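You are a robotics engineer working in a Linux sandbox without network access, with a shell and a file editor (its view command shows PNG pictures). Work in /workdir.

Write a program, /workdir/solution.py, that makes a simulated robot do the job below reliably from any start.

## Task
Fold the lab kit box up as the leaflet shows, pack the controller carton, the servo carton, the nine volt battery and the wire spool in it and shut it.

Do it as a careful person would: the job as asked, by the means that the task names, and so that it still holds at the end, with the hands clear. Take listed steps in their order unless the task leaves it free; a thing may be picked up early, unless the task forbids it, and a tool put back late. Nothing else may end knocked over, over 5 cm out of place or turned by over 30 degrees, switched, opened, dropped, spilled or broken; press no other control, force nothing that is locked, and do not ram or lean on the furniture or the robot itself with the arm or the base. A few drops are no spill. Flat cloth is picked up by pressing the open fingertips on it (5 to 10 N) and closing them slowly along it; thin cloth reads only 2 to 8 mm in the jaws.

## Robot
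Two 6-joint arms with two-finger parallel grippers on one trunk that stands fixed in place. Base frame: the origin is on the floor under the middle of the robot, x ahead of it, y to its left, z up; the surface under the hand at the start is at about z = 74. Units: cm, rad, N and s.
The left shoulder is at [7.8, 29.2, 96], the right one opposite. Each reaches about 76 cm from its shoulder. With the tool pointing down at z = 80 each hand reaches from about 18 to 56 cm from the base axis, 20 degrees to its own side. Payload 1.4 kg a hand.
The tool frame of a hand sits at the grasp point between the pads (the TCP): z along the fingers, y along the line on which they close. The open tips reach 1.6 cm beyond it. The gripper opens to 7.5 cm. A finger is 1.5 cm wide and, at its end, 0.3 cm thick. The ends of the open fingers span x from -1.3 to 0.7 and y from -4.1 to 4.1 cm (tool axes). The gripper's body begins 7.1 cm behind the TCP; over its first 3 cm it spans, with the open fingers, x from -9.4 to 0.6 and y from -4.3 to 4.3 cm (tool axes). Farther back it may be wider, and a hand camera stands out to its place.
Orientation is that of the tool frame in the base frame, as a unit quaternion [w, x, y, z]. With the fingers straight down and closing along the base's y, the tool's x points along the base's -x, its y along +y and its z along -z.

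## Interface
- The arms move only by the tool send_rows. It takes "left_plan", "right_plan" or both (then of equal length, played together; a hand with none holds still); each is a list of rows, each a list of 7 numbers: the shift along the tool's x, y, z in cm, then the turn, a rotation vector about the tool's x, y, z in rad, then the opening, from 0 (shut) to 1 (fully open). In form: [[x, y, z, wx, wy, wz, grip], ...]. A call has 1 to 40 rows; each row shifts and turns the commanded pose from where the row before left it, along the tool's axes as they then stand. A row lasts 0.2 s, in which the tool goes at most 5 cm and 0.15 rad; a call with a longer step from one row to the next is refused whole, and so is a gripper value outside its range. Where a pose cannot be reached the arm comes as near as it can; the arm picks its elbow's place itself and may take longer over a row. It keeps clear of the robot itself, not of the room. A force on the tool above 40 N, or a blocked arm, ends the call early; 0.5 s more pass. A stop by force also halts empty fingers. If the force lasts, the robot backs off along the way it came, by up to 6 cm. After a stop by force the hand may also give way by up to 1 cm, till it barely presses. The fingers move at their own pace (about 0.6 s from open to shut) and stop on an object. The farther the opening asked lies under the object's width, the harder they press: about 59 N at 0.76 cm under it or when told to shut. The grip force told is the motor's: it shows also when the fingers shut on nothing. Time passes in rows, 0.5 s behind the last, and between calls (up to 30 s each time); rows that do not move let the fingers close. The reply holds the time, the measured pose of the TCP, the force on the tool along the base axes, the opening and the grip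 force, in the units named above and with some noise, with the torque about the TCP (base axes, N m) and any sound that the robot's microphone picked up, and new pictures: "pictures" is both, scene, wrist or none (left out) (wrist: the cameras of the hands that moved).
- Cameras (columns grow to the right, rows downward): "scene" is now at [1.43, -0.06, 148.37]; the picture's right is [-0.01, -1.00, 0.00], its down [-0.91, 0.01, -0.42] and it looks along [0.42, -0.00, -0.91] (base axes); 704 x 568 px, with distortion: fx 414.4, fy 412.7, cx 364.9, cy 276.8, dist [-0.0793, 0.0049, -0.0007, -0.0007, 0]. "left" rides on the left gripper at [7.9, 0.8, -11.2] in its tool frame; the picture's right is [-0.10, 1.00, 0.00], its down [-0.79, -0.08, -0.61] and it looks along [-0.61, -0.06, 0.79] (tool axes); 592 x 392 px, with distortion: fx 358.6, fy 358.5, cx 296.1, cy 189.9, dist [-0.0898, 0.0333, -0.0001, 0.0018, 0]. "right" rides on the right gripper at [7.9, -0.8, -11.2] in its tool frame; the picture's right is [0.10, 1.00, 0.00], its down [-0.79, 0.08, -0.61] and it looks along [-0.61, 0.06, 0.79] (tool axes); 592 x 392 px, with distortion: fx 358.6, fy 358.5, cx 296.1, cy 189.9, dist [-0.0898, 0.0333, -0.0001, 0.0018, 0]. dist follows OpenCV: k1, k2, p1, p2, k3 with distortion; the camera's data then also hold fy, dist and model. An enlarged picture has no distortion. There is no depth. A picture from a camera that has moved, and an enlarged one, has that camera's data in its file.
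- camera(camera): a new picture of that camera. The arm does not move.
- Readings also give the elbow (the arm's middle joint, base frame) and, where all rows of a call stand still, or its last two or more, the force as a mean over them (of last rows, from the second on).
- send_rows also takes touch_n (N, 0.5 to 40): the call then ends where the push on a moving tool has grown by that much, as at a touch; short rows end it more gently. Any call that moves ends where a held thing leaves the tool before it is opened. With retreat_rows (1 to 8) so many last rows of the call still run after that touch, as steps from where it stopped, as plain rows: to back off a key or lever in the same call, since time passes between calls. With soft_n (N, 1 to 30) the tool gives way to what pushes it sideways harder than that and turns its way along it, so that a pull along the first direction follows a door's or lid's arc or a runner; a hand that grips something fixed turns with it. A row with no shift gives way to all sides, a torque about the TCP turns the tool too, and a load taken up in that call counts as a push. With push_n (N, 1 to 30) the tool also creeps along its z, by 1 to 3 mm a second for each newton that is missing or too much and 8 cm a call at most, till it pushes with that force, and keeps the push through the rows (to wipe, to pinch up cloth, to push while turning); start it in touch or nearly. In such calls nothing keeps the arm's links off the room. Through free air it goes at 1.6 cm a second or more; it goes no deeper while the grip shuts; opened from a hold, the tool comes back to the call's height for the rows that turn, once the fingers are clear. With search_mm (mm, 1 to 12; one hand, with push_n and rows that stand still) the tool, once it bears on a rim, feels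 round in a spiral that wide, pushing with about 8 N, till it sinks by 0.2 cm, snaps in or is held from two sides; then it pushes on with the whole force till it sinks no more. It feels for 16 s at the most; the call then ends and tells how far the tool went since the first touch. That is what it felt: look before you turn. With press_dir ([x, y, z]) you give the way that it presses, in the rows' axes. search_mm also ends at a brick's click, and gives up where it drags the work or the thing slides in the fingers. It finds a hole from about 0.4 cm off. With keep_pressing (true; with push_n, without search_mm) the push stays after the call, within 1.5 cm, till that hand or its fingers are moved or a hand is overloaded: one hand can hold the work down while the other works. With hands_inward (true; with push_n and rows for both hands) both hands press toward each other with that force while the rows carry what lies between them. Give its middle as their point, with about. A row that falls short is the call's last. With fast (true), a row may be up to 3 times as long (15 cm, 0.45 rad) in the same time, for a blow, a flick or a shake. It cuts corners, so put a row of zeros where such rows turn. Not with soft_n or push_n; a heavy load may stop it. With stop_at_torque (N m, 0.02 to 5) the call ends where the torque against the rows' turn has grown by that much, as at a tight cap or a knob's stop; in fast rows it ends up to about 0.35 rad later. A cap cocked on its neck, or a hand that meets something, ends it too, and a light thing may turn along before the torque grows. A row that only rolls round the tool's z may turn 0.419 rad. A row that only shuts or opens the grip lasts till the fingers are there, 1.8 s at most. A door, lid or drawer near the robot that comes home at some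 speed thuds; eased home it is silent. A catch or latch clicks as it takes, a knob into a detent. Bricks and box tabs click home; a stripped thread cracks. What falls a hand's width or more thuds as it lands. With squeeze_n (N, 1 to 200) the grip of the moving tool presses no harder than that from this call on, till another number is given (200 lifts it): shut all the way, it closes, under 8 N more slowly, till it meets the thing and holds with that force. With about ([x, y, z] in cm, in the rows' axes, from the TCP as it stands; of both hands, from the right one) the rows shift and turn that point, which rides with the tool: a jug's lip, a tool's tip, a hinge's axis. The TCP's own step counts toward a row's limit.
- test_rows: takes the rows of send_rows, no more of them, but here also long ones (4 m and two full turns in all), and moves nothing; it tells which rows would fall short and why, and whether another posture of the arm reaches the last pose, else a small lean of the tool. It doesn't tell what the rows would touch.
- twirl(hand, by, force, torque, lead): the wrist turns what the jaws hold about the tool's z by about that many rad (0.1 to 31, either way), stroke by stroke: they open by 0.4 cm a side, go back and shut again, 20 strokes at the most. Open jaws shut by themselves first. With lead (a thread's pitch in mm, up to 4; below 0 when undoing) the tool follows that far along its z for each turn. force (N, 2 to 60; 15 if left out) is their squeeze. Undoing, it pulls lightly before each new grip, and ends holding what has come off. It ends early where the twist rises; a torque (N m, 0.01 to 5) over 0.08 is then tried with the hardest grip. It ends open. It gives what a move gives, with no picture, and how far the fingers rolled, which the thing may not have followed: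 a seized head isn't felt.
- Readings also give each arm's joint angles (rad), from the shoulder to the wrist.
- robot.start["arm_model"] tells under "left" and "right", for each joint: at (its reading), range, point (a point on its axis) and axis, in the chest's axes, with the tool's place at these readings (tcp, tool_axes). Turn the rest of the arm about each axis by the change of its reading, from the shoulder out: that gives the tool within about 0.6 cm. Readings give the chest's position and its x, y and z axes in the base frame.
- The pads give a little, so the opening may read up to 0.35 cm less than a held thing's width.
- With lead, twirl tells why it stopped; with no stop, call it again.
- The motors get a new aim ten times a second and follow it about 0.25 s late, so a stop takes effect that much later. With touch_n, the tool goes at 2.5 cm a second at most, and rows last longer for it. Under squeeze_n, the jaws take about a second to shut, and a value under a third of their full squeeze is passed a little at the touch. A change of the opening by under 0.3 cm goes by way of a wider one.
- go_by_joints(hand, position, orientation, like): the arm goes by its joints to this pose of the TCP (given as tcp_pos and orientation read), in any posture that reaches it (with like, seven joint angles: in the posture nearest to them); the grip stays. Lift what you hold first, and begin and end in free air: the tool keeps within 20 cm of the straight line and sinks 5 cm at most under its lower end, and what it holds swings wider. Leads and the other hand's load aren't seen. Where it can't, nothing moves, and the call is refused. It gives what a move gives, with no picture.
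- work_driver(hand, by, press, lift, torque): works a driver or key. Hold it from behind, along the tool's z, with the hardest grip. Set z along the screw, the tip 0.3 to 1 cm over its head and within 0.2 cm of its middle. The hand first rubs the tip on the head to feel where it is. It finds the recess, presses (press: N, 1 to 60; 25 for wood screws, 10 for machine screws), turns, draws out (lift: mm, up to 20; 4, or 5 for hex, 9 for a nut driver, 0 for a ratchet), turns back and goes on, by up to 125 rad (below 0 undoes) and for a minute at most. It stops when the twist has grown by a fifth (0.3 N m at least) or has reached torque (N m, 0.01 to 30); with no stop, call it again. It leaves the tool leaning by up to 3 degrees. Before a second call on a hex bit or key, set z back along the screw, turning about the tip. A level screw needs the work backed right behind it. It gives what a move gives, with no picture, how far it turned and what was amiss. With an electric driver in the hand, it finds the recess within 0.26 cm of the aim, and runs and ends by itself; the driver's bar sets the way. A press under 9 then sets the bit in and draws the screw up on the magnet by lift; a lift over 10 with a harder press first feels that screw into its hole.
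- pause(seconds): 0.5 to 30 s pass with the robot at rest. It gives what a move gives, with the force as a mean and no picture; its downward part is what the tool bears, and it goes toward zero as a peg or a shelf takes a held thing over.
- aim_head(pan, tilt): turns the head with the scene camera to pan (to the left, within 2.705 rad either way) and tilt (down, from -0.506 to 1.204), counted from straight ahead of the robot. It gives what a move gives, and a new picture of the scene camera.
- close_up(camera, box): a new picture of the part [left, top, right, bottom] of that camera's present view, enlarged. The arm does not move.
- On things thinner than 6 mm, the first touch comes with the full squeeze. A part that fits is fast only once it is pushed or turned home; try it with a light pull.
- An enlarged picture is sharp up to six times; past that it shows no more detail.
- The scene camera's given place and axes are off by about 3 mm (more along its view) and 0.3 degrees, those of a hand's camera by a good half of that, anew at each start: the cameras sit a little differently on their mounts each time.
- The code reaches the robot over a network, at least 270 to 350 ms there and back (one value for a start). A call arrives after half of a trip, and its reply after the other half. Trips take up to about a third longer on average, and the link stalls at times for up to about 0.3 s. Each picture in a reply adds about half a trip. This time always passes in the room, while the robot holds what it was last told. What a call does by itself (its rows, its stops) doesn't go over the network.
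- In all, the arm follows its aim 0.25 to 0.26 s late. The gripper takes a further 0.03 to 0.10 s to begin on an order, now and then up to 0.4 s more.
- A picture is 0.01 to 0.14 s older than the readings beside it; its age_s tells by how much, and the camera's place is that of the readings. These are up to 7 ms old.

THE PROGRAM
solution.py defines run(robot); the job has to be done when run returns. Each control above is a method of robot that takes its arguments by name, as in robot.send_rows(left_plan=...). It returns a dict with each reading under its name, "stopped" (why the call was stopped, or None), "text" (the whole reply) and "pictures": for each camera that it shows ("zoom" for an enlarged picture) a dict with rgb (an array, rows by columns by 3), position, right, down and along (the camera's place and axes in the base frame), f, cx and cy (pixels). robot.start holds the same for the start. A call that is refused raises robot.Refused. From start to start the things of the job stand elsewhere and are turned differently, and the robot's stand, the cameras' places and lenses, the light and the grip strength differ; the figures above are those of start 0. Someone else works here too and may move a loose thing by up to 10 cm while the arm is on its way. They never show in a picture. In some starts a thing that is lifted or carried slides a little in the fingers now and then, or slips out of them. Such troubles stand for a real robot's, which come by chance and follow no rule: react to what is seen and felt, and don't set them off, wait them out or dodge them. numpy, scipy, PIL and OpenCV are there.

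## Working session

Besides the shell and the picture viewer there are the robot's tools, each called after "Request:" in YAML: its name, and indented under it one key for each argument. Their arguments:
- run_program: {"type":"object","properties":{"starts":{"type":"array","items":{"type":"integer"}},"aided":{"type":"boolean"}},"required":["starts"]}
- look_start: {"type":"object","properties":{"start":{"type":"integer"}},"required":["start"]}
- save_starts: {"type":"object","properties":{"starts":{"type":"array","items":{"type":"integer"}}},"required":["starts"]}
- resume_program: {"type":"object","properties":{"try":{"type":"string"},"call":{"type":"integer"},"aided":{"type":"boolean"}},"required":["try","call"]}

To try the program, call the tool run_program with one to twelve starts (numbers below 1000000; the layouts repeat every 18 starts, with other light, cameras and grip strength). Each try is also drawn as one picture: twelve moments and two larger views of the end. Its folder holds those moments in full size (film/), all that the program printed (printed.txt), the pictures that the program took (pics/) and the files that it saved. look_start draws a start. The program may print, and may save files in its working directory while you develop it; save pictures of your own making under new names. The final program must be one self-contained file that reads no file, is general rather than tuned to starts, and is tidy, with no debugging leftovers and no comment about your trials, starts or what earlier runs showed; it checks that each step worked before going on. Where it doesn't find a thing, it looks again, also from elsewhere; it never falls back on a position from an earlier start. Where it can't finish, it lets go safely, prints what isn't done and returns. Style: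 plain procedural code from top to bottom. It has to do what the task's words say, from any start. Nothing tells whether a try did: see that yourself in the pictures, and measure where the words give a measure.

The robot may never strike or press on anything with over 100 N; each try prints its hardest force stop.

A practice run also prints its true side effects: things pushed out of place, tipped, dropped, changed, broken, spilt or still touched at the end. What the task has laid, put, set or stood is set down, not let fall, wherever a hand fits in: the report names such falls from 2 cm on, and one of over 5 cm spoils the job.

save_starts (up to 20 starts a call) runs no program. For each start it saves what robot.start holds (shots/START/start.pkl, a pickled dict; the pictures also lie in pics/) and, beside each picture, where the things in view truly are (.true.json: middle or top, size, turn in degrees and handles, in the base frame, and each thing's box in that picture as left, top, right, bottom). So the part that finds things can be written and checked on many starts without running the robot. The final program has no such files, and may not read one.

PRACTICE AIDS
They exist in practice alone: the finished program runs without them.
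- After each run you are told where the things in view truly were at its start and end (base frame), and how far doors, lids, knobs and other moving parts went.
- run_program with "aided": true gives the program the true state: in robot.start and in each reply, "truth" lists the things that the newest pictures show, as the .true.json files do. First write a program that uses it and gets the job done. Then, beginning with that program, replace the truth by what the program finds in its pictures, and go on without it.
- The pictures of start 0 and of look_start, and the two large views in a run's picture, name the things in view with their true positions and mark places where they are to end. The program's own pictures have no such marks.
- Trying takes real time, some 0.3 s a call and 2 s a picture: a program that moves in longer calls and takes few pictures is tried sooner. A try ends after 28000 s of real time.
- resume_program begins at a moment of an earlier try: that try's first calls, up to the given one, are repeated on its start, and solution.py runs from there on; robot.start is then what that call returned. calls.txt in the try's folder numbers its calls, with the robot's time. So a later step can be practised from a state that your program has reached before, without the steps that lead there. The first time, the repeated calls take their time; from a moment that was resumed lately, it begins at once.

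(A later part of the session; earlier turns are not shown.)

```bash
cd /workdir; for s in 0 2 3 4 5 6 10 11 12 15 17; do echo "== $s"; awk '/STEP 7/{f=1} /STEP 9|SETBACK/{if(f)exit} f' runs/066_start$s/log.txt | grep -E "roll_front:|finish_roll|seat_tabs:|heard" | grep -v "held thing left"| sed -E 's/^ *[0-9]+ +[0-9]+ +//; s/(rfe|lfe|rs|ls|rbe|lbe)=[0-9.]+ ?//g; s/finish_roll:16//' | grep -v "| $" | cut -c1-150; done
```

```text
== 0
roll_front:1245 l[0.1 0.3 0.2] g4.04 | rim=77 inner=53 
40 l[0.1 0.3 0.4] g2.88 N2 | rim=96.3 front=89.7 inner=52.8 
41 l[0.1 0.5 1. ] g1.87 N28 | rim=88.0 front=88.9 inner=75.4
42 l[-0.   0.4  0.7] g1.51 N46 | rim=76.6 front=89.5 inner=92.5
44 l[0.  0.3 0.7] g1.32 N36 | rim=73.1 inner=98.9
45 l[ 0.  -0.   0.5] g0.83 N59 | rim=75.2 front=89.8 inner=105.1 
47 l[ 0.  -0.1  0.5] g0.93 N13 | rim=76.7 inner=103.6
NOTE 47 heard: click, click
47 l[-0.  -0.1  0.4] g0.94 N7 | rim=80.2 inner=100.1
49 l[-0.  -0.1  0.6] g2.65 N0 | rim=79.9 inner=99.2
seat_tabs:1259 l[ 0.3  0.1 -0.2] g0.00 | rim=87 inner=92
== 2
roll_front:1245 l[ 0.   0.2 -0.1] g3.92 | inner=51 rim=84 
40 l[-0.1  0.3  0.5] g3.18 N2 | inner=50.2 rim=95.7 front=88.8 
41 l[-0.   0.4  0.9] g1.71 N20 | inner=87.2 rim=79.7 front=89.5
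42 l[-0.1  0.   0.6] g0.87 N22 | inner=110.6 rim=69.4 front=90.0
47 l[-0.1 -0.   0.5] g0.87 N22 | inner=110.3 rim=69.7
49 l[-0.1  0.   0.6] g2.63 N0 | inner=108.9
== 3
roll_front:1245 l[ 0.   0.3 -0.1] g3.90 | inner=36 rim=98 
40 l[-0.1  0.3  0.3] g2.90 N2 | inner=54.8 rim=96.5 front=89.0 
41 l[-0.1  0.5  0.9] g1.74 N19 | inner=85.3 rim=81.2
42 l[-0.1  0.2  0.6] g0.96 N15 | inner=108.9 rim=69.5 front=89.9
44 l[-0.1  0.1  0.6] g0.87 N51 | inner=104.8 rim=75.5 
47 l[-0.2 -0.   0.5] g0.87 N23 | inner=104.5
NOTE 47 heard: click, click
47 l[-0.2 -0.1  0.4] g0.90 N12 | inner=100.2 rim=80.2 front=89.6
47 l[-0.2 -0.1  0.2] g0.93 N6 | inner=99.8 rim=80.6
49 l[-0.1 -0.1  0.3] g2.63 N0 | inner=98.6
seat_tabs:1259 l[ 0.1  0.2 -0. ] g0.00 | inner=90 rim=89
== 4
roll_front:1245 l[ 0.2  0.2 -0.4] g3.86 | rim=96 inner=41 
40 l[0.  0.2 0.2] g2.72 N4 | rim=97.4 inner=55.0 front=90.1 
41 l[-0.1  0.4  0.8] g1.83 N29 | rim=84.0 inner=81.1 front=89.2
42 l[-0.1  0.1  0.5] g0.98 N20 | rim=69.7 inner=108.4 front=89.8
44 l[-0.  -0.   0.4] g0.89 N51 | rim=73.5 inner=106.8 
47 l[-0.1 -0.1  0.2] g0.92 N13 | rim=74.7 inner=105.5
NOTE 47 heard: click, click
47 l[-0.1 -0.1  0.1] g0.93 N7 | rim=80.2 inner=100.2
49 l[-0.1 -0.1  0.3] g2.64 N0 | inner=99.1 front=89.5
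seat_tabs:1259 l[ 0.4  0.1 -0.2] g0.00 | rim=83 inner=96
== 5
roll_front:1245 l[ 0.6  0.1 -0.8] g4.03 | inner=54 rim=86 front=88 
40 l[ 0.5 -0.  -0.3] g2.71 N2 | inner=59.9 rim=96.4 front=88.9 
41 l[0.4 0.3 0.2] g1.67 N21 | inner=94.9 rim=74.3 front=90.3 
42 l[ 0.4 -0.1 -0.1] g0.86 N32 | inner=109.8 rim=70.3 front=90.0 
48 l[ 0.5 -0.2 -0.1] g0.86 N33 | rim=70.6
49 l[ 0.2 -0.5 -0.1] g2.67 N0 | inner=108.7 rim=69.6
== 6
roll_front:1245 l[ 0.1  0.4 -0.1] g4.07 | rim=98 inner=32 
40 l[-0.1  0.5  0.3] g3.25 N2 | front=90.0 rim=96.5 inner=49.0 
41 l[-0.1  0.5  0.9] g1.72 N18 | front=89.6 rim=80.9 inner=85.1
42 l[-0.1  0.1  0.6] g0.88 N40 | front=90.0 rim=69.8 inner=110.3
49 l[-0.3  0.   0.5] g2.66 N0 | rim=69.5 inner=108.9
== 10
roll_front:1245 l[ 0.1  0.3 -0. ] g3.95 | front=89 rim=93 inner=40 
40 l[-0.   0.4  0.5] g3.17 N3 | front=90.3 rim=97.2 inner=47.3 
41 l[-0.   0.5  1. ] g1.82 N20 | front=89.2 rim=84.9 inner=79.6 
42 l[-0.   0.3  0.7] g1.32 N32 | front=89.9 rim=72.2 inner=99.7
44 l[-0.   0.   0.6] g0.86 N43 | rim=69.5 inner=110.6 
47 l[-0.   0.   0.4] g0.92 N12 | rim=70.4 inner=109.6
47 l[-0.   0.   0.4] g0.96 N7 | rim=77.6 inner=102.7 
48 l[-0.   0.1  0.6] g0.96 N7 | rim=78.1 inner=102.2
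49 l[-0.1 -0.1  0.5] g2.62 N0 | front=89.6 rim=77.7 inner=101.3
NOTE seat_tabs:1259 heard: click, click
seat_tabs:1259 l[ 0.4  0.2 -0.2] g0.00 | rim=83 inner=96
== 11
roll_front:1245 l[0.  0.2 0.2] g3.85 | rim=98 inner=32 
40 l[-0.1  0.4  0.4] g2.92 N3 | front=90.4 rim=97.5 inner=50.7
41 l[-0.1  0.5  1. ] g1.82 N27 | front=89.6 rim=84.5 inner=79.7 
42 l[-0.1  0.1  0.7] g1.03 N22 | front=90.0 rim=69.3 inner=108.3
44 l[-0.1 -0.   0.7] g0.82 N53 | rim=70.0 inner=110.1 
47 l[-0.1 -0.1  0.5] g0.88 N23 | inner=109.8
47 l[-0.1 -0.1  0.5] g0.93 N12 | rim=75.6 inner=104.6 
47 l[-0.2 -0.1  0.1] g0.93 N7 | front=89.7 rim=79.8 inner=100.5
49 l[-0.  -0.1  0.2] g2.61 N0 | inner=99.5
NOTE seat_tabs:1259 heard: click, click
seat_tabs:1259 l[ 0.2  0.  -0.1] g0.01 | rim=82 inner=97
== 12
roll_front:1245 l[ 0.   0.2 -0.2] g3.92 | rim=92 inner=43
40 l[-0.1  0.2  0.3] g2.89 N2 | front=88.9 rim=97.1 inner=54.3
41 l[-0.1  0.4  0.9] g1.74 N19 | front=89.5 rim=80.6 inner=85.8
42 l[-0.1  0.   0.6] g0.85 N38 | front=90.1 rim=68.2 inner=111.8
47 l[-0.2 -0.1  0.5] g0.85 N38 | rim=68.5 inner=111.5
49 l[-0.2 -0.   0.5] g2.66 N1 | front=88.8 inner=96.8
50 l[-0.1 -0.2 -0.1] g2.65 N0 | front=51.4 rim=51.7 inner=66.1
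== 15
roll_front:1245 l[ 0.3  0.2 -0.3] g4.01 | inner=53 rim=84 
40 l[0.2 0.1 0.1] g2.71 N2 | inner=57.7 rim=96.9 front=89.2 
41 l[0.1 0.4 0.6] g1.75 N28 | inner=88.2 rim=78.9 front=89.6
42 l[0.1 0.1 0.3] g0.89 N26 | inner=111.1 rim=69.0 front=90.0
47 l[ 0.1 -0.   0.1] g0.89 N25 | inner=110.8
47 l[ 0.1 -0.   0.1] g0.89 N26 | rim=69.3
49 l[0.1 0.  0.3] g2.68 N0 | inner=97.4 rim=68.9 front=88.8
50 l[ 0.  -0.2 -0.1] g2.67 N0 | inner=65.5 rim=50.7 front=51.4 
== 17
roll_front:1245 l[ 0.2  0.1 -0.2] g3.81 | rim=92 inner=44 
40 l[0.  0.2 0.2] g2.92 N3 | front=88.8 rim=96.3 inner=55.0 
41 l[-0.   0.3  0.8] g1.68 N19 | front=89.6 rim=78.9 inner=88.2
42 l[-0.1 -0.   0.5] g0.88 N21 | front=90.0 rim=69.2 inner=110.8
45 l[-0.1 -0.2  0.3] g0.88 N22 | rim=69.7 inner=110.4
47 l[-0.1 -0.2  0.3] g0.89 N22 | rim=70.1 inner=110.0
47 l[-0.1 -0.2  0.3] g0.89 N22 | rim=70.4 inner=109.7
47 l[-0.1 -0.2  0.3] g0.89 N22 | inner=109.4
48 l[-0.1 -0.2  0.5] g0.89 N22 | rim=70.7
49 l[-0.1 -0.1  0.5] g2.58 N0 | rim=69.6 inner=108.8
```

```bash
cd /workdir; sed -n 1,379p dev/p1.py | awk '/^def waypoint|^def on_box/{f=1} f' | head -230; awk '/STEP 7/{f=1} /STEP 9/{exit} f' runs/066_start2/log.txt | sed -n 12,75p | cut -c1-170
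```

```text
def waypoint(p, R, at=TIP, force=(0, 0, 0), grip=None, step=2.5, swing=False):
    """The tool's point `at` is to be at p and to press with `force`.

    It goes there by `step` cm a row, in a straight line or, with `swing`, joint by joint.
    """
    return SimpleNamespace(p=np.array(p, float), R=R, at=np.array(at, float),
                           force=np.array(force, float), grip=grip, step=step, swing=swing)


def on_box(p, R, at=TIP, force=(0, 0, 0), **how):
    """A waypoint given in the box's frame."""
    T = box_frame(box)
    return waypoint(moved(T, p), T[:3, :3] @ R, at, T[:3, :3] @ force, **how)


def varied(w, **changes):
    return SimpleNamespace(**{**vars(w), **changes})


def raised(w, height, **changes):
    return varied(w, p=w.p + height * UP, force=np.zeros(3), **changes)


def joints_at(hand, w):
    return joints_for(hand, w.p - w.R @ w.at, w.R)


def ease(hand, w):
    """How well the arm can take a waypoint (0: barely, 1: well), and its balls as read and as commanded."""
    q = joints_at(hand, w)
    if leeway(q) < 0:
        return leeway(q) - 1, None
    command = q + torques(hand, q, w.p, w.force) * (1 / STIFFNESS + FLEX)
    b, commanded = balls(hand, q), balls(hand, command)
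    strain = np.linalg.norm(commanded[0] - b[0])
    over_table = (b[2:, 2] - b[2:, 3]).min() - TABLE
    score = min(leeway(q) / 0.12, leeway(command) / 0.12, body_gap(b) / 1.5, (14.5 - strain) / 2, over_table - 1.5)
    return score, np.stack([b, commanded])


# ---------------------------------------------------------------- moving

def read_pose(hand):
    R = Rotation.from_quat(link.reply[hand + "_orientation"], scalar_first=True)
    return np.array(link.reply[hand + "_tcp_pos"], float), R.as_matrix()


def read_joints(hand):
    return inverse(hand, *read_pose(hand))


def finger_gap(hand):
    return link.reply[hand + "_finger_gap"]


def take_stock(hand):
    """Go on from where the arm is read to be."""
    arm = arms[hand]
    T = true_frame(hand, read_joints(hand))
    arm.command = read_pose(hand)
    arm.last = waypoint(T[:3, 3], T[:3, :3], TCP)
    arm.drift = np.zeros(6)


def pose_between(hand, a, b, f):
    """The place of b's tool point and the tool's axes, a fraction f of the way from a to b."""
    start = a.p + a.R @ (b.at - a.at)
    straight = start + f * (b.p - start)
    if not b.swing:
        return straight, a.R @ Rotation.from_rotvec(f * Rotation.from_matrix(a.R.T @ b.R).as_rotvec()).as_matrix()
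    T = true_frame(hand, (1 - f) * joints_at(hand, a) + f * joints_at(hand, b))
    p = moved(T, b.at)
    return np.r_[p[:2], max(p[2], straight[2])], T[:3, :3]


def rows_needed(hand, a, b):
    parts = 8 if b.swing else 1
    poses = [pose_between(hand, a, b, f) for f in np.linspace(0, 1, parts + 1)]
    pace = max(max(np.linalg.norm(q - p) / b.step, Rotation.from_matrix(R.T @ S).magnitude() / 0.13)
               for (p, R), (q, S) in zip(poses, poses[1:]))
    return int(max(1, np.ceil(max(parts * pace, np.linalg.norm(b.force - a.force) / 4) - 1e-6)))


def loaded_joints(hand, p, R, at, force):
    """Where the motors stand when the tool truly has this pose and force, and their torques."""
    q = joints_for(hand, p - R @ at, R)
    load = torques(hand, q, p, force)
    return q + FLEX * load, load


def rows_to(hand, b, count):
    """Rows from the hand's last waypoint to b, with allowance for load and friction."""
    arm = arms[hand]
    a = arm.last
    arm.grip = arm.grip if b.grip is None else b.grip
    before = loaded_joints(hand, a.p, a.R, a.at, a.force)[0]
    rows = []
    for f in np.arange(1, count + 1) / count:
        q, load = loaded_joints(hand, *pose_between(hand, a, b, f), b.at, a.force + f * (b.force - a.force))
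        arm.drift = np.clip(arm.drift + (q - before) / 0.002, -1, 1)
        before = q
        q = q + (FRICTION + PLAY) * arm.drift - SAG + load / STIFFNESS
        points, goal, _ = forward(hand, np.clip(q, LIMITS[:, 0] + 0.01, LIMITS[:, 1] - 0.01))
        p, R = arm.command
        shift = R.T @ (points[-1] - p)
        twist = Rotation.from_matrix(R.T @ goal).as_rotvec()
        scale = 1 / max(1, np.linalg.norm(twist) / 0.149, np.linalg.norm(shift) / 4.95)
        arm.command = p + R @ shift * scale, R @ Rotation.from_rotvec(twist * scale).as_matrix()
        rows.append([*(shift * scale).tolist(), *(twist * scale).tolist(), float(arm.grip)])
    arm.last = b
    return rows


def move(paths, hold=0, tries=5, **options):
    """Take the hands in step through their lists of waypoints, then stand for `hold` rows."""
    kept = {hand: [varied(arms[hand].last, step=1, swing=False)] for hand in SIDE}
    legs = max(len(path) for path in paths.values())
    paths = {hand: path + path[-1:] * (legs - len(path)) for hand, path in paths.items()}
    rows = {hand: [] for hand in paths}
    leg_of_row = []
    for leg in range(legs):
        count = max(rows_needed(hand, arms[hand].last, path[leg]) for hand, path in paths.items())
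        leg_of_row += [leg] * count
        for hand, path in paths.items():
            rows[hand] += rows_to(hand, path[leg], count)
    leg_of_row += [legs - 1] * hold
    for hand in paths:
        rows[hand] += [[0, 0, 0, 0, 0, 0, float(arms[hand].grip)]] * hold

    for first in range(0, len(leg_of_row), 40):
        plans = {hand + "_plan": rows[hand][first:first + 40] for hand in paths}
        link.reply = link.robot.send_rows(**plans, **options)
        text = link.reply["text"]
        link.clicks += text.count("click")
        if "out of reach" in text:
            raise Setback("an arm could not reach its place")
        if link.held and finger_gap(link.held[0]) < 1.5:
            raise Setback(f"the {link.held[1]} slipped out")
        if "now the measured one" in text:
            if tries == 0:
                raise Setback("an arm was stopped again and again")
            for hand in SIDE:
                take_stock(hand)
            row = re.search(r"in row (\d+)", text)
            leg = leg_of_row[min(first + (int(row.group(1)) - 1 if row else 0), len(leg_of_row) - 1)]
            rest = {hand: [varied(w, step=0.8 * w.step) for w in path[leg:]] for hand, path in paths.items()}
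            return move({**kept, **rest}, hold, tries - 1, **options)


def resting(hand):
    """Beside the work and out of the scene camera's view of it."""
    return waypoint((26, 44 * SIDE[hand], 96), upright(180), step=4.5, swing=True)


def rest(*hands):
    hands = [hand for hand in hands or SIDE if np.linalg.norm(arms[hand].last.p - resting(hand).p) > 0.1]
    if hands:
        move({hand: [resting(hand)] for hand in hands})


def anchor(hand):
    """Go to rest by an absolute command, so that the commanded pose is known exactly."""
    w = resting(hand)
    p = w.p - w.R @ w.at
    try:
        link.reply = link.robot.go_by_joints(
            hand=hand, position=p.tolist(),
            orientation=Rotation.from_matrix(w.R).as_quat(scalar_first=True).tolist(),
            like=np.insert(inverse(hand, p, w.R), 2, 0).tolist())
    except link.robot.Refused:
        take_stock(hand)
        rest(hand)
        return
    take_stock(hand)
    arms[hand].command = p, w.R
187  600 raise_front:1226 l[ 0.1 -0.9  0.1] g5.46 | inner=29 rim=62 front=91 ls=85 lfe=99 rfe=98
188  603 roll_front:1245 l[ 0.   0.2 -0.1] g3.92 | inner=51 rim=84 ls=89 lfe=90 rfe=90 rs=89
189  605 finish_roll:1640 l[-0.1  0.3  0.5] g3.18 N2 | inner=50.2 rim=95.7 front=88.8 ls=90.0 lfe=89.5 rfe=89.5 rs=90.0 rbe=87.8
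190  606 finish_roll:1641 l[-0.   0.4  0.9] g1.71 N20 | inner=87.2 rim=79.7 front=89.5
191  608 finish_roll:1642 l[-0.1  0.   0.6] g0.87 N22 | inner=110.6 rim=69.4 front=90.0
192  610 finish_roll:1644 l[-0.1  0.   0.6] g0.87 N21 | 
193  612 finish_roll:1645 l[-0.1 -0.   0.5] g0.87 N22 | 
194  614 finish_roll:1647 l[-0.1 -0.   0.5] g0.87 N22 | inner=110.3 rim=69.7
195  617 finish_roll:1647 l[-0.1 -0.   0.5] g0.87 N22 | 
196  619 finish_roll:1647 l[-0.1 -0.   0.5] g0.87 N21 | 
197  620 finish_roll:1648 l[-0.1  0.   0.6] g0.87 N22 | 
198  622 finish_roll:1649 l[-0.1  0.   0.6] g2.63 N0 | inner=108.9
199  624 finish_roll:1650 l[-0.1 -0.1  0.1] g2.63 N0 | 
200  626 rest | 
201  629 let_up:980 r[ 0.2  0.2 -0.7] g0.00 | inner=65 rim=49 front=51 lfe=87 rfe=87
202  632 rest | 
203  632 LOOK misfit 0.012 err [ 0.3  0.2 -0.6] front 52/51  cpu 2.3 | 
203  632 SETBACK roll_front:1251 the front wall did not stay rolled in
203  632 STEP 7 recover
207  638 LOOK misfit 0.012 err [ 0.3  0.2 -0.6] front 52/51  cpu 2.6 | 
207  638 STEP 7 roll_front
208  646 hold_down:973 r[-0.2 -0.1  0.1] g0.00 | 
209  646 LOOK misfit 0.010 err [ 0.2  0.2 -0.6]  cpu 1.0 | 
210  651 hold_down:975 r[ 0.9  0.5 -0.4] g0.00 | 
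211  658 catch_front:1233 l[0.  0.2 0. ] g5.50 r[ 0.5  0.3 -0.1] g0.00 | front=87 lfe=90 rfe=90
212  660 roll_front:1245 l[ 0.3 -0.3 -0.4] g4.68 | inner=116 rim=5 front=75 ls=92 lfe=97
213  661 finish_roll:1640 l[0.3 0.2 0.4] g4.68 N59 | rim=5.1 front=78.0 rfe=89.2 rs=91.5
214  663 finish_roll:1641 l[0.2 0.8 1. ] g4.68 N59 | lfe=97.1
215  664 finish_roll:1642 l[0.2 0.7 0.7] g4.68 N58 | inner=116.0 front=77.1 lfe=96.0
216  666 finish_roll:1644 l[0.1 0.7 0.6] g4.68 N59 | rim=5.4 front=76.8 lfe=91.3
217  668 finish_roll:1645 l[0.2 0.7 0.6] g4.68 N59 | lfe=89.3
218  670 finish_roll:1647 l[0.2 0.7 0.6] g4.73 N21 | inner=112.7 rim=9.3 front=76.5
219  673 finish_roll:1647 l[0.1 0.7 0.5] g4.78 N15 | inner=109.4 rim=12.9
220  675 finish_roll:1647 l[0.1 0.7 0.4] g4.80 N9 | inner=104.4 rim=18.2 front=76.0
221  676 finish_roll:1648 l[0.2 0.7 0.4] g4.80 N9 | inner=103.7 rim=19.0
222  678 finish_roll:1649 l[0.1 0.8 0.5] g4.61 N60 | inner=116.7 rim=5.0 front=77.3
223  680 finish_roll:1650 l[-0.1  0.5 -1.9] g4.61 N60 | inner=117.4 rim=1.4 front=62.1 ls=90.6 lfe=88.4 rfe=88.7 lbe=84.6 back=19.2 box[ 36.9   4.6 179.   19. ]
224  682    NOTE roll_front:1247 stopped in row 10 (right hand): the force on the tool passed its limit at 40 N (the readings are from after the stop); the commanded pose
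225  684 rest | rim=18 front=21 lfe=84 rfe=84 lid=9 flap=7 box[  27.5   37.6 -178.    42. ]
226  686 let_up:980 r[ 0.1  0.4 -0.5] g0.00 | 
227  690 rest | back=10
228  690 LOOK BAD misfit 0.618 err [  2.2 -17.7  23.5] front 50/21  cpu 2.5 | 
228  690 SETBACK roll_front:1251 the front wall did not stay rolled in
228  690 STEP 7 recover
232  695 LOOK BAD misfit 0.193 err [  4.1  -6.5 168.1] front -62/22  cpu 2.4 | box[  27.1   38.7 -178.    43. ]
232  695 STEP 7 roll_front
233  705 drag_to:1054 l[0.3 0.2 0. ] g4.59 | inner=120 rim=29 front=30 lfe=96 rfe=96 box[28.2 37.  93.  26. ]
234  705 LOOK BAD misfit 0.175 err [ 1.8  3.4 20.4]  cpu 1.1 | 
234  705 SETBACK drag_to:1055 the box has moved
234  705 STEP 7 recover
236  710 recover:1474 l[ 0.2 -0.  -0.4] g6.50 | inner=71 lfe=86 rfe=88 back=6 box[28.7 36.8 97.  11. ]
239  712 LOOK BAD misfit 0.184 err [ -12.9   -4.8 -161. ] front 22/30  cpu 2.6 | 
239  712 STEP 7 roll_front
240  720 drag_to:1054 l[-0.   0.   0.1] g3.38 | 
241  720 LOOK BAD misfit 0.188 err [ 0.7  0.7 16.5]  cpu 1.1 | 
242  726 drag_to:1056 l[0.1 0.7 0.9] g0.23 | inner=85 rim=40 lfe=88 back=0 box[28.7 36.9 97.   6. ]
243  733 slide:998 l[-0.2  0.4  0.3] g0.20 | rim=38 front=28 ls=88 lfe=82 back=6 box[ 36.4   4.9 180.    3. ]
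244  736 drag_to:1061 l[ 0.1  0.1 -0.1] g3.39 | inner=71 rim=30 box[  36.2    4.8 -180.     0. ]
245  739 rest | lid=6
246  739 LOOK misfit 0.066 err [0.4 0.  1.9]  cpu 1.1 | 
247  745 hold_down:973 r[ 0.1 -0.3  0.1] g0.00 | 
248  745 LOOK misfit 0.052 err [0.3 0.1 1.4]  cpu 1.0 | 
249  750 hold_down:975 r[ 1.1  0.4 -0.4] g0.00 | 
250  756 catch_front:1233 l[ 0.2  0.1 -0. ] g5.52 r[ 0.9  0.2 -0.1] g0.00 | front=85 ls=86 lfe=89
```

```bash
cd /workdir; ls runs/066_start2 | head -8; grep -nE "^ *(19[0-8])\b" runs/066_start2/calls.txt | cut -c1-300; grep -n "squeeze_n" dev/p*.py | cut -c1-200
```

```text
calls.txt
ck_01.pkl
ck_02.pkl
ck_03.pkl
ck_04.pkl
ck_05.pkl
ck_06.pkl
ck_07.pkl
190:190 606.5 s send_rows
191:191 608.2 s send_rows
192:192 610.1 s send_rows
193:193 612.5 s send_rows
194:194 614.5 s send_rows
195:195 616.6 s send_rows
196:196 618.7 s send_rows
197:197 620.2 s send_rows
198:198 621.9 s send_rows
dev/p5.py:98:        move({hand: [varied(closer, grip=0)]}, hold=4, squeeze_n=30)
dev/p5.py:102:    move({hand: [closer] * 4 + [backed(closer, 7)]}, squeeze_n=200)
dev/p5.py:110:    move({hand: [varied(place, grip=opening)] * 4 + [raised(place, 9, grip=opening)]}, squeeze_n=200)
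dev/p6.py:340:            move({hand: [varied(w, grip=opening)] * 3 + [backed(w, 5), raised(backed(w, 5), max(0, TABLE + 18 - w.p[2]))]}, squeeze_n=200)
```

```bash
cd /workdir; for s in 5 6 12 15 17; do echo "== $s"; awk '/STEP 7/{f=1} /finish_roll:1648/{g=1} /STEP 9/{exit} f&&g' runs/066_start$s/log.txt | head -34 | sed -E 's/(rfe|lfe|rs|ls|rbe|lbe)=[0-9.]+ ?//g; s/finish_roll:16//' | grep -v "| $" | cut -c1-130; done
```

```text
== 5
221  709 48 l[ 0.5 -0.2 -0.1] g0.86 N33 | rim=70.6
222  710 49 l[ 0.2 -0.5 -0.1] g2.67 N0 | inner=108.7 rim=69.6
225  717 let_up:980 r[-0.2 -0.4  0.4] g0.00 | inner=64 rim=48 front=51 
227  721 SETBACK roll_front:1251 the front wall did not stay rolled in
227  721 STEP 7 recover
231  726 STEP 7 roll_front
235  746 catch_front:1233 l[ 0.1  0.1 -0.2] g5.52 r[ 0.6  0.1 -0.1] g0.00 | front=86 
236  749 roll_front:1245 l[ 0.3  0.1 -0.5] g3.98 | inner=85 rim=55
237  750 40 l[ 0.2  0.1 -0.2] g2.75 N1 | inner=89.0 rim=67.7 front=87.9 
238  752 41 l[0.1 0.3 0.2] g1.44 N6 | inner=101.8 rim=71.0 front=89.9
239  753 42 l[ 0.   0.  -0.1] g0.87 N25 | inner=109.2 
246  766 49 l[-0.  -0.1 -0. ] g2.56 N0 | inner=107.6 rim=71.3
251  777 STEP 8 seat_tabs
252  785    NOTE seat_tabs:1259 heard: click, click
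252  785 seat_tabs:1259 l[ 0.3 -0.2 -0.3] g0.04 | inner=98 rim=81
== 6
200  638 49 l[-0.3  0.   0.5] g2.66 N0 | rim=69.5 inner=108.9
205  649 STEP 8 seat_tabs
213  674 SETBACK seat_tabs:1266 the tabs did not go home
213  674 STEP 8 recover
217  679 STEP 8 seat_tabs
225  705 SETBACK seat_tabs:1266 the tabs did not go home
225  705 STEP 8 recover
229  710 STEP 8 seat_tabs
230  719 seat_tabs:1259 l[ 0.4  0.1 -0.1] g0.00 | inner=107
== 12
213  660 49 l[-0.2 -0.   0.5] g2.66 N1 | front=88.8 inner=96.8
214  662 50 l[-0.1 -0.2 -0.1] g2.65 N0 | front=51.4 rim=51.7 inner=66.1
218  671 SETBACK roll_front:1251 the front wall did not stay rolled in
218  671 STEP 7 recover
222  676 STEP 7 roll_front
226  696 catch_front:1233 l[ 0.2  0.1 -0.1] g5.52 r[ 0.4  0.2 -0. ] g0.02 | front=88
227  699 roll_front:1245 l[0.2 0.  0.1] g4.27 | front=83 rim=9 inner=120
228  701 40 l[0.1 0.4 0.6] g3.92 N51 | front=86.9 rim=-2.6 inner=135.2
229  702 41 l[0.1 1.1 1.1] g3.84 N47 | front=87.3 inner=136.2
230  704 42 l[0.  1.1 0.7] g3.76 N55 | front=87.8 rim=-3.9 inner=138.1
231  705 44 l[0.  1.1 0.6] g3.73 N52 | inner=138.9
232  708 45 l[-0.1 -0.4 -1.1] g0.84 N58 | front=90.6 rim=56.6 inner=122.7
233  710 47 l[-0.1 -0.4 -1.1] g0.86 N20 | rim=58.2 inner=121.2
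234  712 47 l[-0.1 -0.4 -1.1] g0.87 N13 | rim=58.6 inner=120.8
235  714 47 l[-0.1 -0.4 -1.1] g0.88 N6 | rim=58.9 inner=120.5
237  717 49 l[ 0.1 -0.1 -0.8] g2.62 N1 | front=89.5 rim=49.6 inner=115.7
238  719 50 l[-0.3 -0.2  0.1] g2.60 N0 | front=51.7 rim=24.2 inner=82.2
242  728 SETBACK roll_front:1251 the front wall did not stay rolled in
242  728 STEP 7 recover
== 15
276  893 49 l[0.1 0.  0.3] g2.68 N0 | inner=97.4 rim=68.9 front=88.8
277  894 50 l[ 0.  -0.2 -0.1] g2.67 N0 | inner=65.5 rim=50.7 front=51.4 
281  903 SETBACK roll_front:1251 the front wall did not stay rolled in
281  903 STEP 7 recover
285  908 STEP 7 roll_front
289  928 catch_front:1233 l[ 0.3  0.  -0.2] g5.52 r[0.7 0.1 0.1] g0.01 | front=85 
290  931 roll_front:1245 l[ 0.3  0.  -0. ] g4.44 | inner=124 rim=-1 front=81 
291  932 40 l[0.2 0.5 0.1] g4.00 N52 | inner=132.4 rim=-1.9 front=85.7 
292  934 41 l[0.2 1.1 0.6] g3.91 N45 | inner=133.7 rim=-1.4 front=86.4
293  935 42 l[0.1 1.  0.1] g3.79 N50 | inner=135.6 front=87.2
294  937 44 l[ 0.1  0.3 -0.2] g3.50 N45 | inner=138.9 rim=0.5 front=88.7 box[  37.1    4.9 -179.     0. ]
295  939 45 l[ 0.  -0.8 -0.5] g0.82 N56 | inner=122.3 rim=57.1 front=90.6 
296  942 47 l[ 0.  -0.8 -0.5] g0.87 N24 | inner=120.8 rim=58.6
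297  944 47 l[ 0.  -0.8 -0.5] g0.89 N12 | inner=119.9 rim=59.6
298  946 47 l[ 0.  -0.8 -0.5] g0.89 N7 | inner=119.3 rim=60.2
300  949 49 l[ 0.  -0.3  0. ] g2.62 N1 | inner=111.8 rim=49.4 front=88.9 
301  950 50 l[-0.2 -0.5  0.4] g2.61 N0 | inner=80.7 rim=26.3 front=51.8 
305  959 SETBACK roll_front:1251 the front wall did not stay rolled in
305  959 STEP 7 recover
== 17
227  744 48 l[-0.1 -0.2  0.5] g0.89 N22 | rim=70.7
228  746 49 l[-0.1 -0.1  0.5] g2.58 N0 | rim=69.6 inner=108.8
231  753 let_up:980 r[-0.1  0.1 -0.2] g0.00 | front=51 rim=52 inner=64 
233  756 SETBACK roll_front:1251 the front wall did not stay rolled in
233  756 STEP 7 recover
237  762 STEP 7 roll_front
241  782 catch_front:1233 l[ 0.1  0.  -0.2] g5.58 r[ 0.5  0.3 -0.1] g0.00 | front=84 
242  785 roll_front:1245 l[0.2 0.1 0.1] g4.38 | front=82 rim=-1 inner=126
243  786 40 l[0.1 0.6 0.5] g4.10 N53 | front=85.3 rim=-2.4 inner=131.9 
244  787 41 l[-0.   1.2  0.9] g3.94 N45 | front=86.3 inner=134.0
245  789 42 l[-0.   1.1  0.4] g3.82 N49 | front=87.2 inner=136.2
246  791 44 l[-0.1  0.5  0.1] g3.55 N47 | front=88.6 rim=-1.0 inner=139.3 box[  37.3    4.7 -179.     0. ]
247  793 45 l[-0.1 -0.9 -0.3] g0.84 N55 | front=90.6 rim=57.1 inner=122.2 
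248  795 47 l[-0.1 -0.9 -0.3] g0.86 N24 | rim=58.8 inner=120.6
249  797 47 l[-0.1 -0.9 -0.3] g0.90 N13 | rim=59.8 inner=119.7
250  799 47 l[-0.1 -0.9 -0.3] g0.90 N6 | rim=60.3 inner=119.2
252  803 49 l[-0.  -0.3 -0.2] g2.61 N0 | front=89.1 rim=49.5 inner=112.7 
253  804 50 l[-0.3 -0.4  0. ] g2.60 N0 | front=51.8 rim=25.7 inner=81.2 
257  814 SETBACK roll_front:1251 the front wall did not stay rolled in
257  814 STEP 7 recover
```

```bash
cd /workdir; awk '$1>=246' runs/066_start12/log.txt | head -36 | sed -E 's/(rfe|lfe|rs|ls|rbe|lbe)=[0-9.]+ ?//g; s/finish_roll:16//' | grep -v "| $" | cut -c1-130; echo; echo START10;  awk '/STEP 13/{f=1} f' runs/066_start10/log.txt | head -100| cut -c1-150
```

```text
246  733 STEP 7 roll_front
250  753 catch_front:1233 l[0.1 0.1 0. ] g5.52 r[ 0.4  0.3 -0. ] g0.02 | front=88
251  756 roll_front:1245 l[ 0.1 -0.1 -0.2] g4.51 | front=79 rim=-1 inner=122
252  757 40 l[0.  0.4 0.6] g4.51 N57 | front=81.2 rim=0.4 inner=123.5
254  760 42 l[-0.1  0.9  0.8] g4.48 N56 | front=80.8 rim=-0.0
256  764 45 l[-0.1  0.9  0.6] g4.45 N55 | front=81.1 inner=124.0
257  766 47 l[-0.1  1.   0.5] g4.43 N17 | rim=3.3 inner=121.7
258  768 47 l[-0.1  1.   0.4] g4.42 N10 | front=81.8 rim=6.8 inner=119.6
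259  770 47 l[-0.1  1.   0.3] g4.40 N7 | front=82.4 rim=10.1 inner=117.9
260  772 48 l[-0.   1.   0.3] g4.40 N7 | rim=13.1 inner=115.4
261  774 49 l[-0.   1.   0.3] g4.15 N58 | front=84.1 rim=-2.8 inner=130.0
262  775 50 l[-0.5 -0.9 -4. ] g4.22 N58 | front=83.0 rim=-7.1 inner=131.5 back=6.4 box[ 37.9   6.7 180.   11. ]
263  778 rest | front=75 rim=-0 inner=120 box[  28.1   39.5 -176.    19. ]
265  784 rest | back=-6 box[  28.1   39.4 -177.    17. ]
266  784 STEP 8 seat_tabs
267  792 seat_tabs:1259 l[-0.2  0.1 -1.1] g4.26 | front=82 rim=-3 inner=128 back=3 box[  33.1   43.  -122.     2. ]
268  794 seat_tabs:1260 l[ 0.  -0.4 -0.2] g4.28 | back=-2 box[  32.9   43.7 -122.     3. ]
269  797 seat_tabs:1259 l[-0.2 -0.6 -1.6] g4.26 | front=84 rim=-1 box[  28.3   43.3 -122.     1. ]
270  799 seat_tabs:1260 l[-0.  -0.3 -0.1] g4.26 | rim=-3 box[  28.    43.3 -122.     3. ]
271  803 seat_tabs:1259 l[ 0.4  0.1 -1.8] g4.23 | rim=-0 back=10 box[  37.5   43.  -124.     1. ]
272  805 seat_tabs:1260 l[ 0.4  0.3 -0.2] g4.23 | back=2
273  807 rest | back=-2 box[ 26.4  38.1 180.    3. ]
274  807 SETBACK seat_tabs:1266 the tabs did not go home
274  807 STEP 8 recover
278  812 LOOK BAD misfit 0.169 err [  4.3 -11.7 167.6] front -12/83  cpu 2.4 | box[  26.3   38.7 -180.     5. ]
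278  812 STEP 8 seat_tabs
279  821 seat_tabs:1259 l[ 0.1 -0.2 -1.8] g4.19 | box[  31.4   42.3 -125.     1. ]

START10
269  864 STEP 13 bring_for_shutting
270  871 take_front:1289 l[ 0.1  0.1 -0.1] g0.86 | 
271  872 bring:1294 l[0.1 0.2 0.2] g0.86 | 
272  874 slide:998 l[0.  0.3 0. ] g0.86 | box[ 39.    4.1 174.    0. ]
273  876 bring:1296 l[-0.   0.3 -0.1] g0.86 | 
274  876 LOOK misfit 0.003 err [ 0.1 -0.2 -0.1] back 25/27 lid 10/9?  cpu 4.0 | 
275  883 bring_for_shutting:1389 l[-0.1  0.2 -0.1] g2.97 | 
276  887 rest | 
277  887 LOOK misfit 0.003 err [ 0.1 -0.2 -0.2] back 25/27? lid 10/9  cpu 3.9 | 
277  887 STEP 14 pack controller carton
279  887 THING cc scene [ 30.8  39.9 -71. ] err [ 0.1 -0.1  0. ] z 75.0 tilt 0
280  887 LOOK misfit 0.003 err [ 0.1 -0.2 -0.2]  cpu 1.2 | 
281  899 pick:882 l[-0.1  0.1 -0.1] g7.49 | 
282  899 THING cc left [ 30.9  40.1 -71. ] err [0.2 0.1 0. ] z 75.0 tilt 0
283  902 pick:894 l[ 0.1  0.  -0.1] g7.49 | 
284  905 pick:896 l[ 0.2  0.1 -0.2] g5.10 | 
285  912 carry:906 l[0.2 0.5 0.1] g5.09 | 
286  915 carry:908 l[ 0.1  0.1 -0.1] g6.05 | 
287  918 rest | 
289  918 THING cc scene None err None z 75.3 tilt 0
290  918 LOOK misfit 0.006 err [ 0.1 -0.2 -0.2]  cpu 1.1 | 
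290  918 STEP 15 pack servo carton
292  918 THING sc scene [43.  40.2  7. ] err [ 0.2 -0.2  0. ] z 75.0 tilt 0
293  918 LOOK misfit 0.006 err [ 0.1 -0.2 -0.2]  cpu 1.2 | 
294  928 pick:882 l[-0.2  0.5 -0.2] g7.47 | 
295  928 THING sc left [43.3 40.2  6. ] err [ 0.5 -0.2 -1. ] z 75.0 tilt 0
296  931 pick:894 l[-0.4  0.4  0.2] g7.47 | 
297  934 pick:896 l[-0.1  0.5 -0.2] g3.68 | 
298  940 carry:906 l[0.1 0.6 0. ] g3.68 | 
299  943 carry:908 l[ 0.2  0.3 -0.2] g4.70 | 
300  946 rest | 
302  946 THING sc scene None err None z 75.3 tilt 0
303  946 LOOK misfit 0.006 err [ 0.1 -0.2 -0.2]  cpu 1.0 | 
303  946 STEP 16 pack nine volt battery
305  946 THING nvb scene [ 30.8 -40.8 -46. ] err [-0.3 -0.1 -1. ] z 74.8 tilt 0
306  946 LOOK misfit 0.006 err [ 0.1 -0.2 -0.2]  cpu 0.7 | 
307  956 pick:882 r[ 0.  -0.  -0.2] g7.52 | 
308  956 THING nvb right [ 31.2 -41.2 -44. ] err [ 0.1 -0.5  1. ] z 74.8 tilt 0
309  959 pick:894 r[ 0.1  0.  -0. ] g7.52 | 
310  963 pick:896 r[ 0.3  0.1 -0.2] g2.53 | 
311  970 carry:906 r[ 0.1 -0.2 -0. ] g2.53 | 
312  973 carry:908 r[-0. -0. -0.] g3.56 | 
313  975 pack:1415 r[-0.2 -0.   0. ] g3.56 | 
314  978 rest | 
316  978 THING nvb scene None err None z 75.1 tilt 0
317  978 LOOK misfit 0.006 err [ 0.1 -0.2 -0.2]  cpu 1.0 | 
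317  978 STEP 17 pack wire spool
319  978 THING ws scene [ 43.1 -41.3 -47. ] err [ 0.  -0.4  0. ] z 75.0 tilt 0
320  978 LOOK misfit 0.006 err [ 0.1 -0.2 -0.2]  cpu 1.0 | 
321  989 pick:882 r[-0.  -0.2 -0. ] g7.50 | 
322  989 THING ws right [ 43.2 -41.6 -14. ] err [ 0.1 -0.7  0. ] z 75.0 tilt 0
323  992 pick:894 r[-0.2 -0.2 -0. ] g7.50 | 
324  995 pick:896 r[-0.  -0.1 -0.1] g4.67 | 
325 1004 carry:906 r[ 0.  -0.2 -0. ] g4.67 | 
326 1006 carry:908 r[-1.3 -1.3 -2.2] g5.68 | lbe=85
327 1009 pack:1415 r[-0.6  0.1 -0.2] g5.68 | 
328 1012 rest | 
330 1012 THING ws scene [ 42.5   0.8 -62. ] err [ 0.2 -0.3  0. ] z 75.3 tilt 0
331 1012 LOOK misfit 0.016 err [ 0.1 -0.3 -0.5]  cpu 0.6 | 
331 1012 STEP 18 shut_lid
332 1018 shut_lid:1435 l[-0.1  0.2 -0. ] g1.47 | 
333 1018 LOOK misfit 0.016 err [ 0.1 -0.3 -0.5]  cpu 0.7 | 
334 1022 shut_lid:1437 l[ 0.1  0.1 -0.4] g1.61 | 
335 1026 shut_lid:1438 r[ 0.1 -0.1 -0.1] g0.00 | 
336 1031 shut_lid:1440 r[ 0.1 -0.4  0.2] g0.00 | back=83 lid=20
337 1035 shut_lid:1441 r[ 0.1 -0.5  0.1] g0.00 | back=90 rbe=90 lid=60
338 1039 shut_lid:1442 l[-0.   0.4  0. ] g1.49 | flap=104
339 1042 shut_lid:1444 r[ 0.1 -0.1 -0.5] g0.00 l[-0.1  0.2 -0.5] g1.53 | rw=88 lid=80
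340 1044 shut_lid:1446 l[ 0.4 -0.4 -1.7] g1.77 | lbe=89 back=87 lid=83 flap=100 box[ 39.2   7.7 175.    6. ]
341 1046    NOTE shut_lid:1447 stopped in row 3 (left hand): the held thing left the tool; the commanded pose is now the measured one
342 1048 rest | lid=76 flap=70 box[ 39.1   8.5 175.    0. ]
343 1052 shut_lid:1448 r[0.2 0.5 0.2] g0.00 | back=90 lid=85 flap=45
344 1055 shut_lid:1449 r[ 0.3  0.6 -0.1] g0.00 | 
345 1058 shut_lid:1450 r[-0.2  0.2 -0.2] g0.00 | back=62 rw=86 lid=56 flap=55
346 1062 rest | 
348 1068 LOOK BAD misfit 0.103 err [ 0.2 -0.2  0.3] lid 49/56? back 52/62?  cpu 1.9 | 
348 1068 SETBACK shut_lid:1456 the lid did not stay shut
348 1068 STEP 18 recover
352 1072 LOOK BAD misfit 0.115 err [ 0.2 -0.2  0.3] back 52/62? lid 49/56?  cpu 2.0 | 
352 1072 STEP 18 shut_lid
353 1079 shut_lid:1435 l[-0.2  0.2 -0. ] g1.50 | back=51 lid=51
354 1079 LOOK BAD misfit 0.114 err [ 0.2 -0.2  0.3]  cpu 0.6 | 
355 1082 shut_lid:1437 l[-0.   0.  -0.4] g1.57 | 
356 1089 shut_lid:1438 r[ 0.  -0.  -0.1] g0.00 | 
357 1095 shut_lid:1440 r[ 0.1 -0.4  0.1] g0.00 | back=59 lid=53
358 1099 shut_lid:1441 r[ 0.  -2.8  7.6] g0.00 | back=65 rbe=106 lid=59 box[ 39.2   9.2 175.   22. ]
359 1102 shut_lid:1442 l[-0.4 -1.2 -0.2] g1.50 | back=69 rbe=118 lid=57 box[ 38.9   9.6 171.   17. ]
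360 1106 shut_lid:1444 r[ 0.1 -3.5  9. ] g0.00 l[-0.5 -1.6 -0.4] g1.51 | back=73 rbe=126 box[ 39.    9.9 171.   22. ]
361 1108 shut_lid:1446 l[ 0.1 -0.1 -0.3] g1.48 | back=75 rbe=130 box[ 39.    9.8 171.   20. ]
362 1110 rest | rs=91 back=88 rbe=90 rw=88 lid=86 flap=50 box[ 39.3  10.1 168.    0. ]
363 1114 shut_lid:1448 r[0.5 0.3 0.3] g0.00 | back=90 flap=35
364 1117 shut_lid:1449 r[ 0.6  0.5 -0.1] g0.00 | flap=12
365 1120 shut_lid:1450 r[-0.1  0.1 -0.1] g0.00 | back=86 lid=76 flap=33
366 1124 rest | 
368 1130 LOOK BAD misfit 0.104 err [1. 3. 2.] lid 108/76 back 48/86?  cpu 2.2 | 
368 1130 SETBACK shut_lid:1456 the lid did not stay shut
368 1130 STEP 18 recover
372 1135 LOOK BAD misfit 0.087 err [  3.6   0.7 -91. ] back 1/86? lid 151/76  cpu 2.0 | 
372 1135 STEP 18 shut_lid
373 1141 shut_lid:1435 l[-0.  -0.1  0.2] g1.49 | flap=42
```

```bash
cd /workdir; for s in 0 1 3 4 5 11; do echo "== $s"; awk '/STEP 18/{f=1} f' runs/066_start$s/log.txt | sed -E 's/^ *[0-9]+ +[0-9]+ +//; s/shut_lid:14//' | grep -vE "^(35|37|38|STEP|END|rest \| $)" | cut -c1-130;  grep -E "carry:908" runs/066_start$s/log.txt | tail -1 | cut -c1-100; done
```

```text
== 0
LOOK misfit 0.014 err [-0.1  0.1  0.2]  cpu 0.6 | 
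40 r[ 0.3 -0.2 -0.1] g0.00 | back=84 lid=18
41 r[ 0.3 -0.3 -0.4] g0.00 | back=90 rbe=90 lid=62
42 l[-0.   0.4 -0.1] g1.48 | flap=105
44 r[ 0.1  0.3 -1. ] g0.00 l[-0.1  0.1 -0.5] g1.56 | back=88 lid=83
46 l[ 0.4 -0.4 -1.8] g1.72 | flap=100 box[ 39.4   7.7 177.    5. ]
NOTE 47 stopped in row 3 (left hand): the held thing left the tool; the commanded pose is now the measured one
rest | back=86 lid=78 flap=93 box[ 39.3   8.9 178.    0. ]
48 r[ 0.1  0.7 -0.5] g0.00 | lbe=92 back=90 rbe=92 lid=93 flap=88
49 r[ 0.1  0.9 -0.6] g0.00 | 
50 r[-0.1  0.2 -0.2] g0.00 | lbe=90 back=88 rbe=90
LOOK misfit 0.006 err [-0.   0.2  0. ] lid 99/92 back 86/88?  cpu 1.9 | 
340 1032 carry:908 r[-1.4 -1.2 -1.5] g5.70 | 
== 1
LOOK misfit 0.012 err [ 0.2 -0.   0.3]  cpu 0.7 | 
40 r[ 0.1 -0.2 -0.1] g0.00 | back=84 lid=18
41 r[ 0.  -0.3 -0.6] g0.00 | rbe=90 back=90 rw=87 lid=63
42 l[ 0.1  0.4 -0.1] g1.46 | flap=104
44 r[-0.1  0.3 -0.9] g0.00 l[-0.1  0.1 -0.2] g1.47 | lid=82
46 l[-0.1 -0.1 -0.1] g1.49 | back=87 lid=86 flap=92
48 r[ 0.   1.  -0.7] g0.00 | back=90 lid=92 flap=88
49 r[ 0.   1.1 -0.9] g0.00 | 
50 r[-0.2  0.2 -0.5] g0.00 | back=88
LOOK misfit 0.010 err [0.2 0.1 0.3] lid 98/93? back 87/88?  cpu 2.1 | 
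314  977 carry:908 r[ 0.   0.4 -0.5] g5.69 | 
== 3
LOOK misfit 0.017 err [ 0.   0.1 -0. ]  cpu 0.9 | 
40 r[ 0.2 -0.4  0.1] g0.00 | back=85 lid=18
41 r[ 0.3 -0.4 -0.4] g0.00 | rbe=90 rw=88 back=90 lid=64
42 l[-0.   0.4 -0. ] g1.46 | flap=105
44 r[ 0.2  0.3 -0.9] g0.00 l[-0.   0.1 -0.5] g1.54 | back=88 lid=83
46 l[-0.1 -0.1 -0.1] g1.49 | flap=93 box[ 39.2   7.  175.    0. ]
48 r[ 0.3  0.6 -0.5] g0.00 | back=90 lid=92 flap=88 lbe=91
49 r[ 0.3  0.7 -0.6] g0.00 | 
50 r[ 0.1 -0.  -0.4] g0.00 | 
LOOK misfit 0.007 err [ 0.   0.2 -0.3] lid 91/92 back 87/90?  cpu 2.0 | 
324 1034 carry:908 r[-0.5 -0.6 -2.1] g5.67 | 
== 4
LOOK misfit 0.015 err [-0.  -0.   0.1]  cpu 0.6 | 
40 r[ 0.1 -0.2  0.1] g0.00 | lid=18 back=84
41 r[ 0.2 -0.3 -0.2] g0.00 | lid=62 back=90
42 l[0.1 0.3 0.1] g1.45 | flap=104
44 r[ 0.1  0.2 -0.6] g0.00 l[-0.   0.  -0.3] g1.46 | rw=88 lid=80
46 l[-0.1 -0.2 -0.1] g1.49 | lid=83 back=88 flap=94
rest | lid=85
48 r[ 0.3  1.  -0.7] g0.00 | lid=92 back=90 flap=88
49 r[ 0.4  1.  -0.9] g0.00 | 
50 r[-0.1  0.1 -0.3] g0.00 | back=88
LOOK misfit 0.008 err [-0.1 -0.   0.1] lid 101/93? back 87/88?  cpu 2.2 | 
355 1101 carry:908 r[ 0.1  0.1 -0.2] g5.68 | 
== 5
LOOK misfit 0.024 err [ 0.1 -0.2 -0.1]  cpu 0.6 | 
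40 r[ 0.1 -0.1  0.1] g0.01 | back=83 lid=18
41 r[ 0.2 -0.2 -0.1] g0.01 | rbe=90 back=90 lid=60
42 l[-0.   0.2  0.1] g1.45 | flap=104
44 r[ 0.1  0.1 -0.3] g0.01 l[-0.1 -0.1 -0.3] g1.45 | lid=78
46 l[-0.1 -0.2  0. ] g1.50 | back=88 lid=80 flap=95
48 r[ 0.3  0.9 -0.7] g0.01 | rw=88 lid=93 flap=88
49 r[ 0.4  1.  -0.9] g0.01 | 
50 r[-0.2  0.3 -0.2] g0.01 | 
LOOK misfit 0.008 err [ 0.1 -0.2  0.2] lid 91/93? back 87/88?  cpu 2.3 | 
366 1117 carry:908 r[ 0.3  0.2 -0.7] g5.75 | 
== 11
LOOK misfit 0.016 err [ 0.  -0.  -0.5]  cpu 0.6 | 
40 r[ 0.1 -0.3 -0.1] g0.00 | back=85 lid=18
41 r[-0.1  0.  -0.5] g0.00 | back=90 lid=62 rw=87
42 l[0.1 0.3 0. ] g1.46 | flap=104
44 r[-0.2  0.5 -1. ] g0.00 l[-0.1  0.1 -0.4] g1.47 | lid=83
46 l[-0.1 -0.  -0.1] g1.45 | back=87 lid=86 flap=92
48 r[-0.2  1.  -0.6] g0.00 | back=90 lid=92 rbe=90 flap=88
49 r[-0.2  1.1 -0.8] g0.00 | 
50 r[-0.1  0.2 -0.4] g0.00 | back=88
LOOK misfit 0.012 err [ 0.  -0.  -0.5] lid 90/93? back 87/88?  cpu 2.2 | 
302  953 carry:908 r[-0.1  0.1 -0.5] g5.69 | 
```

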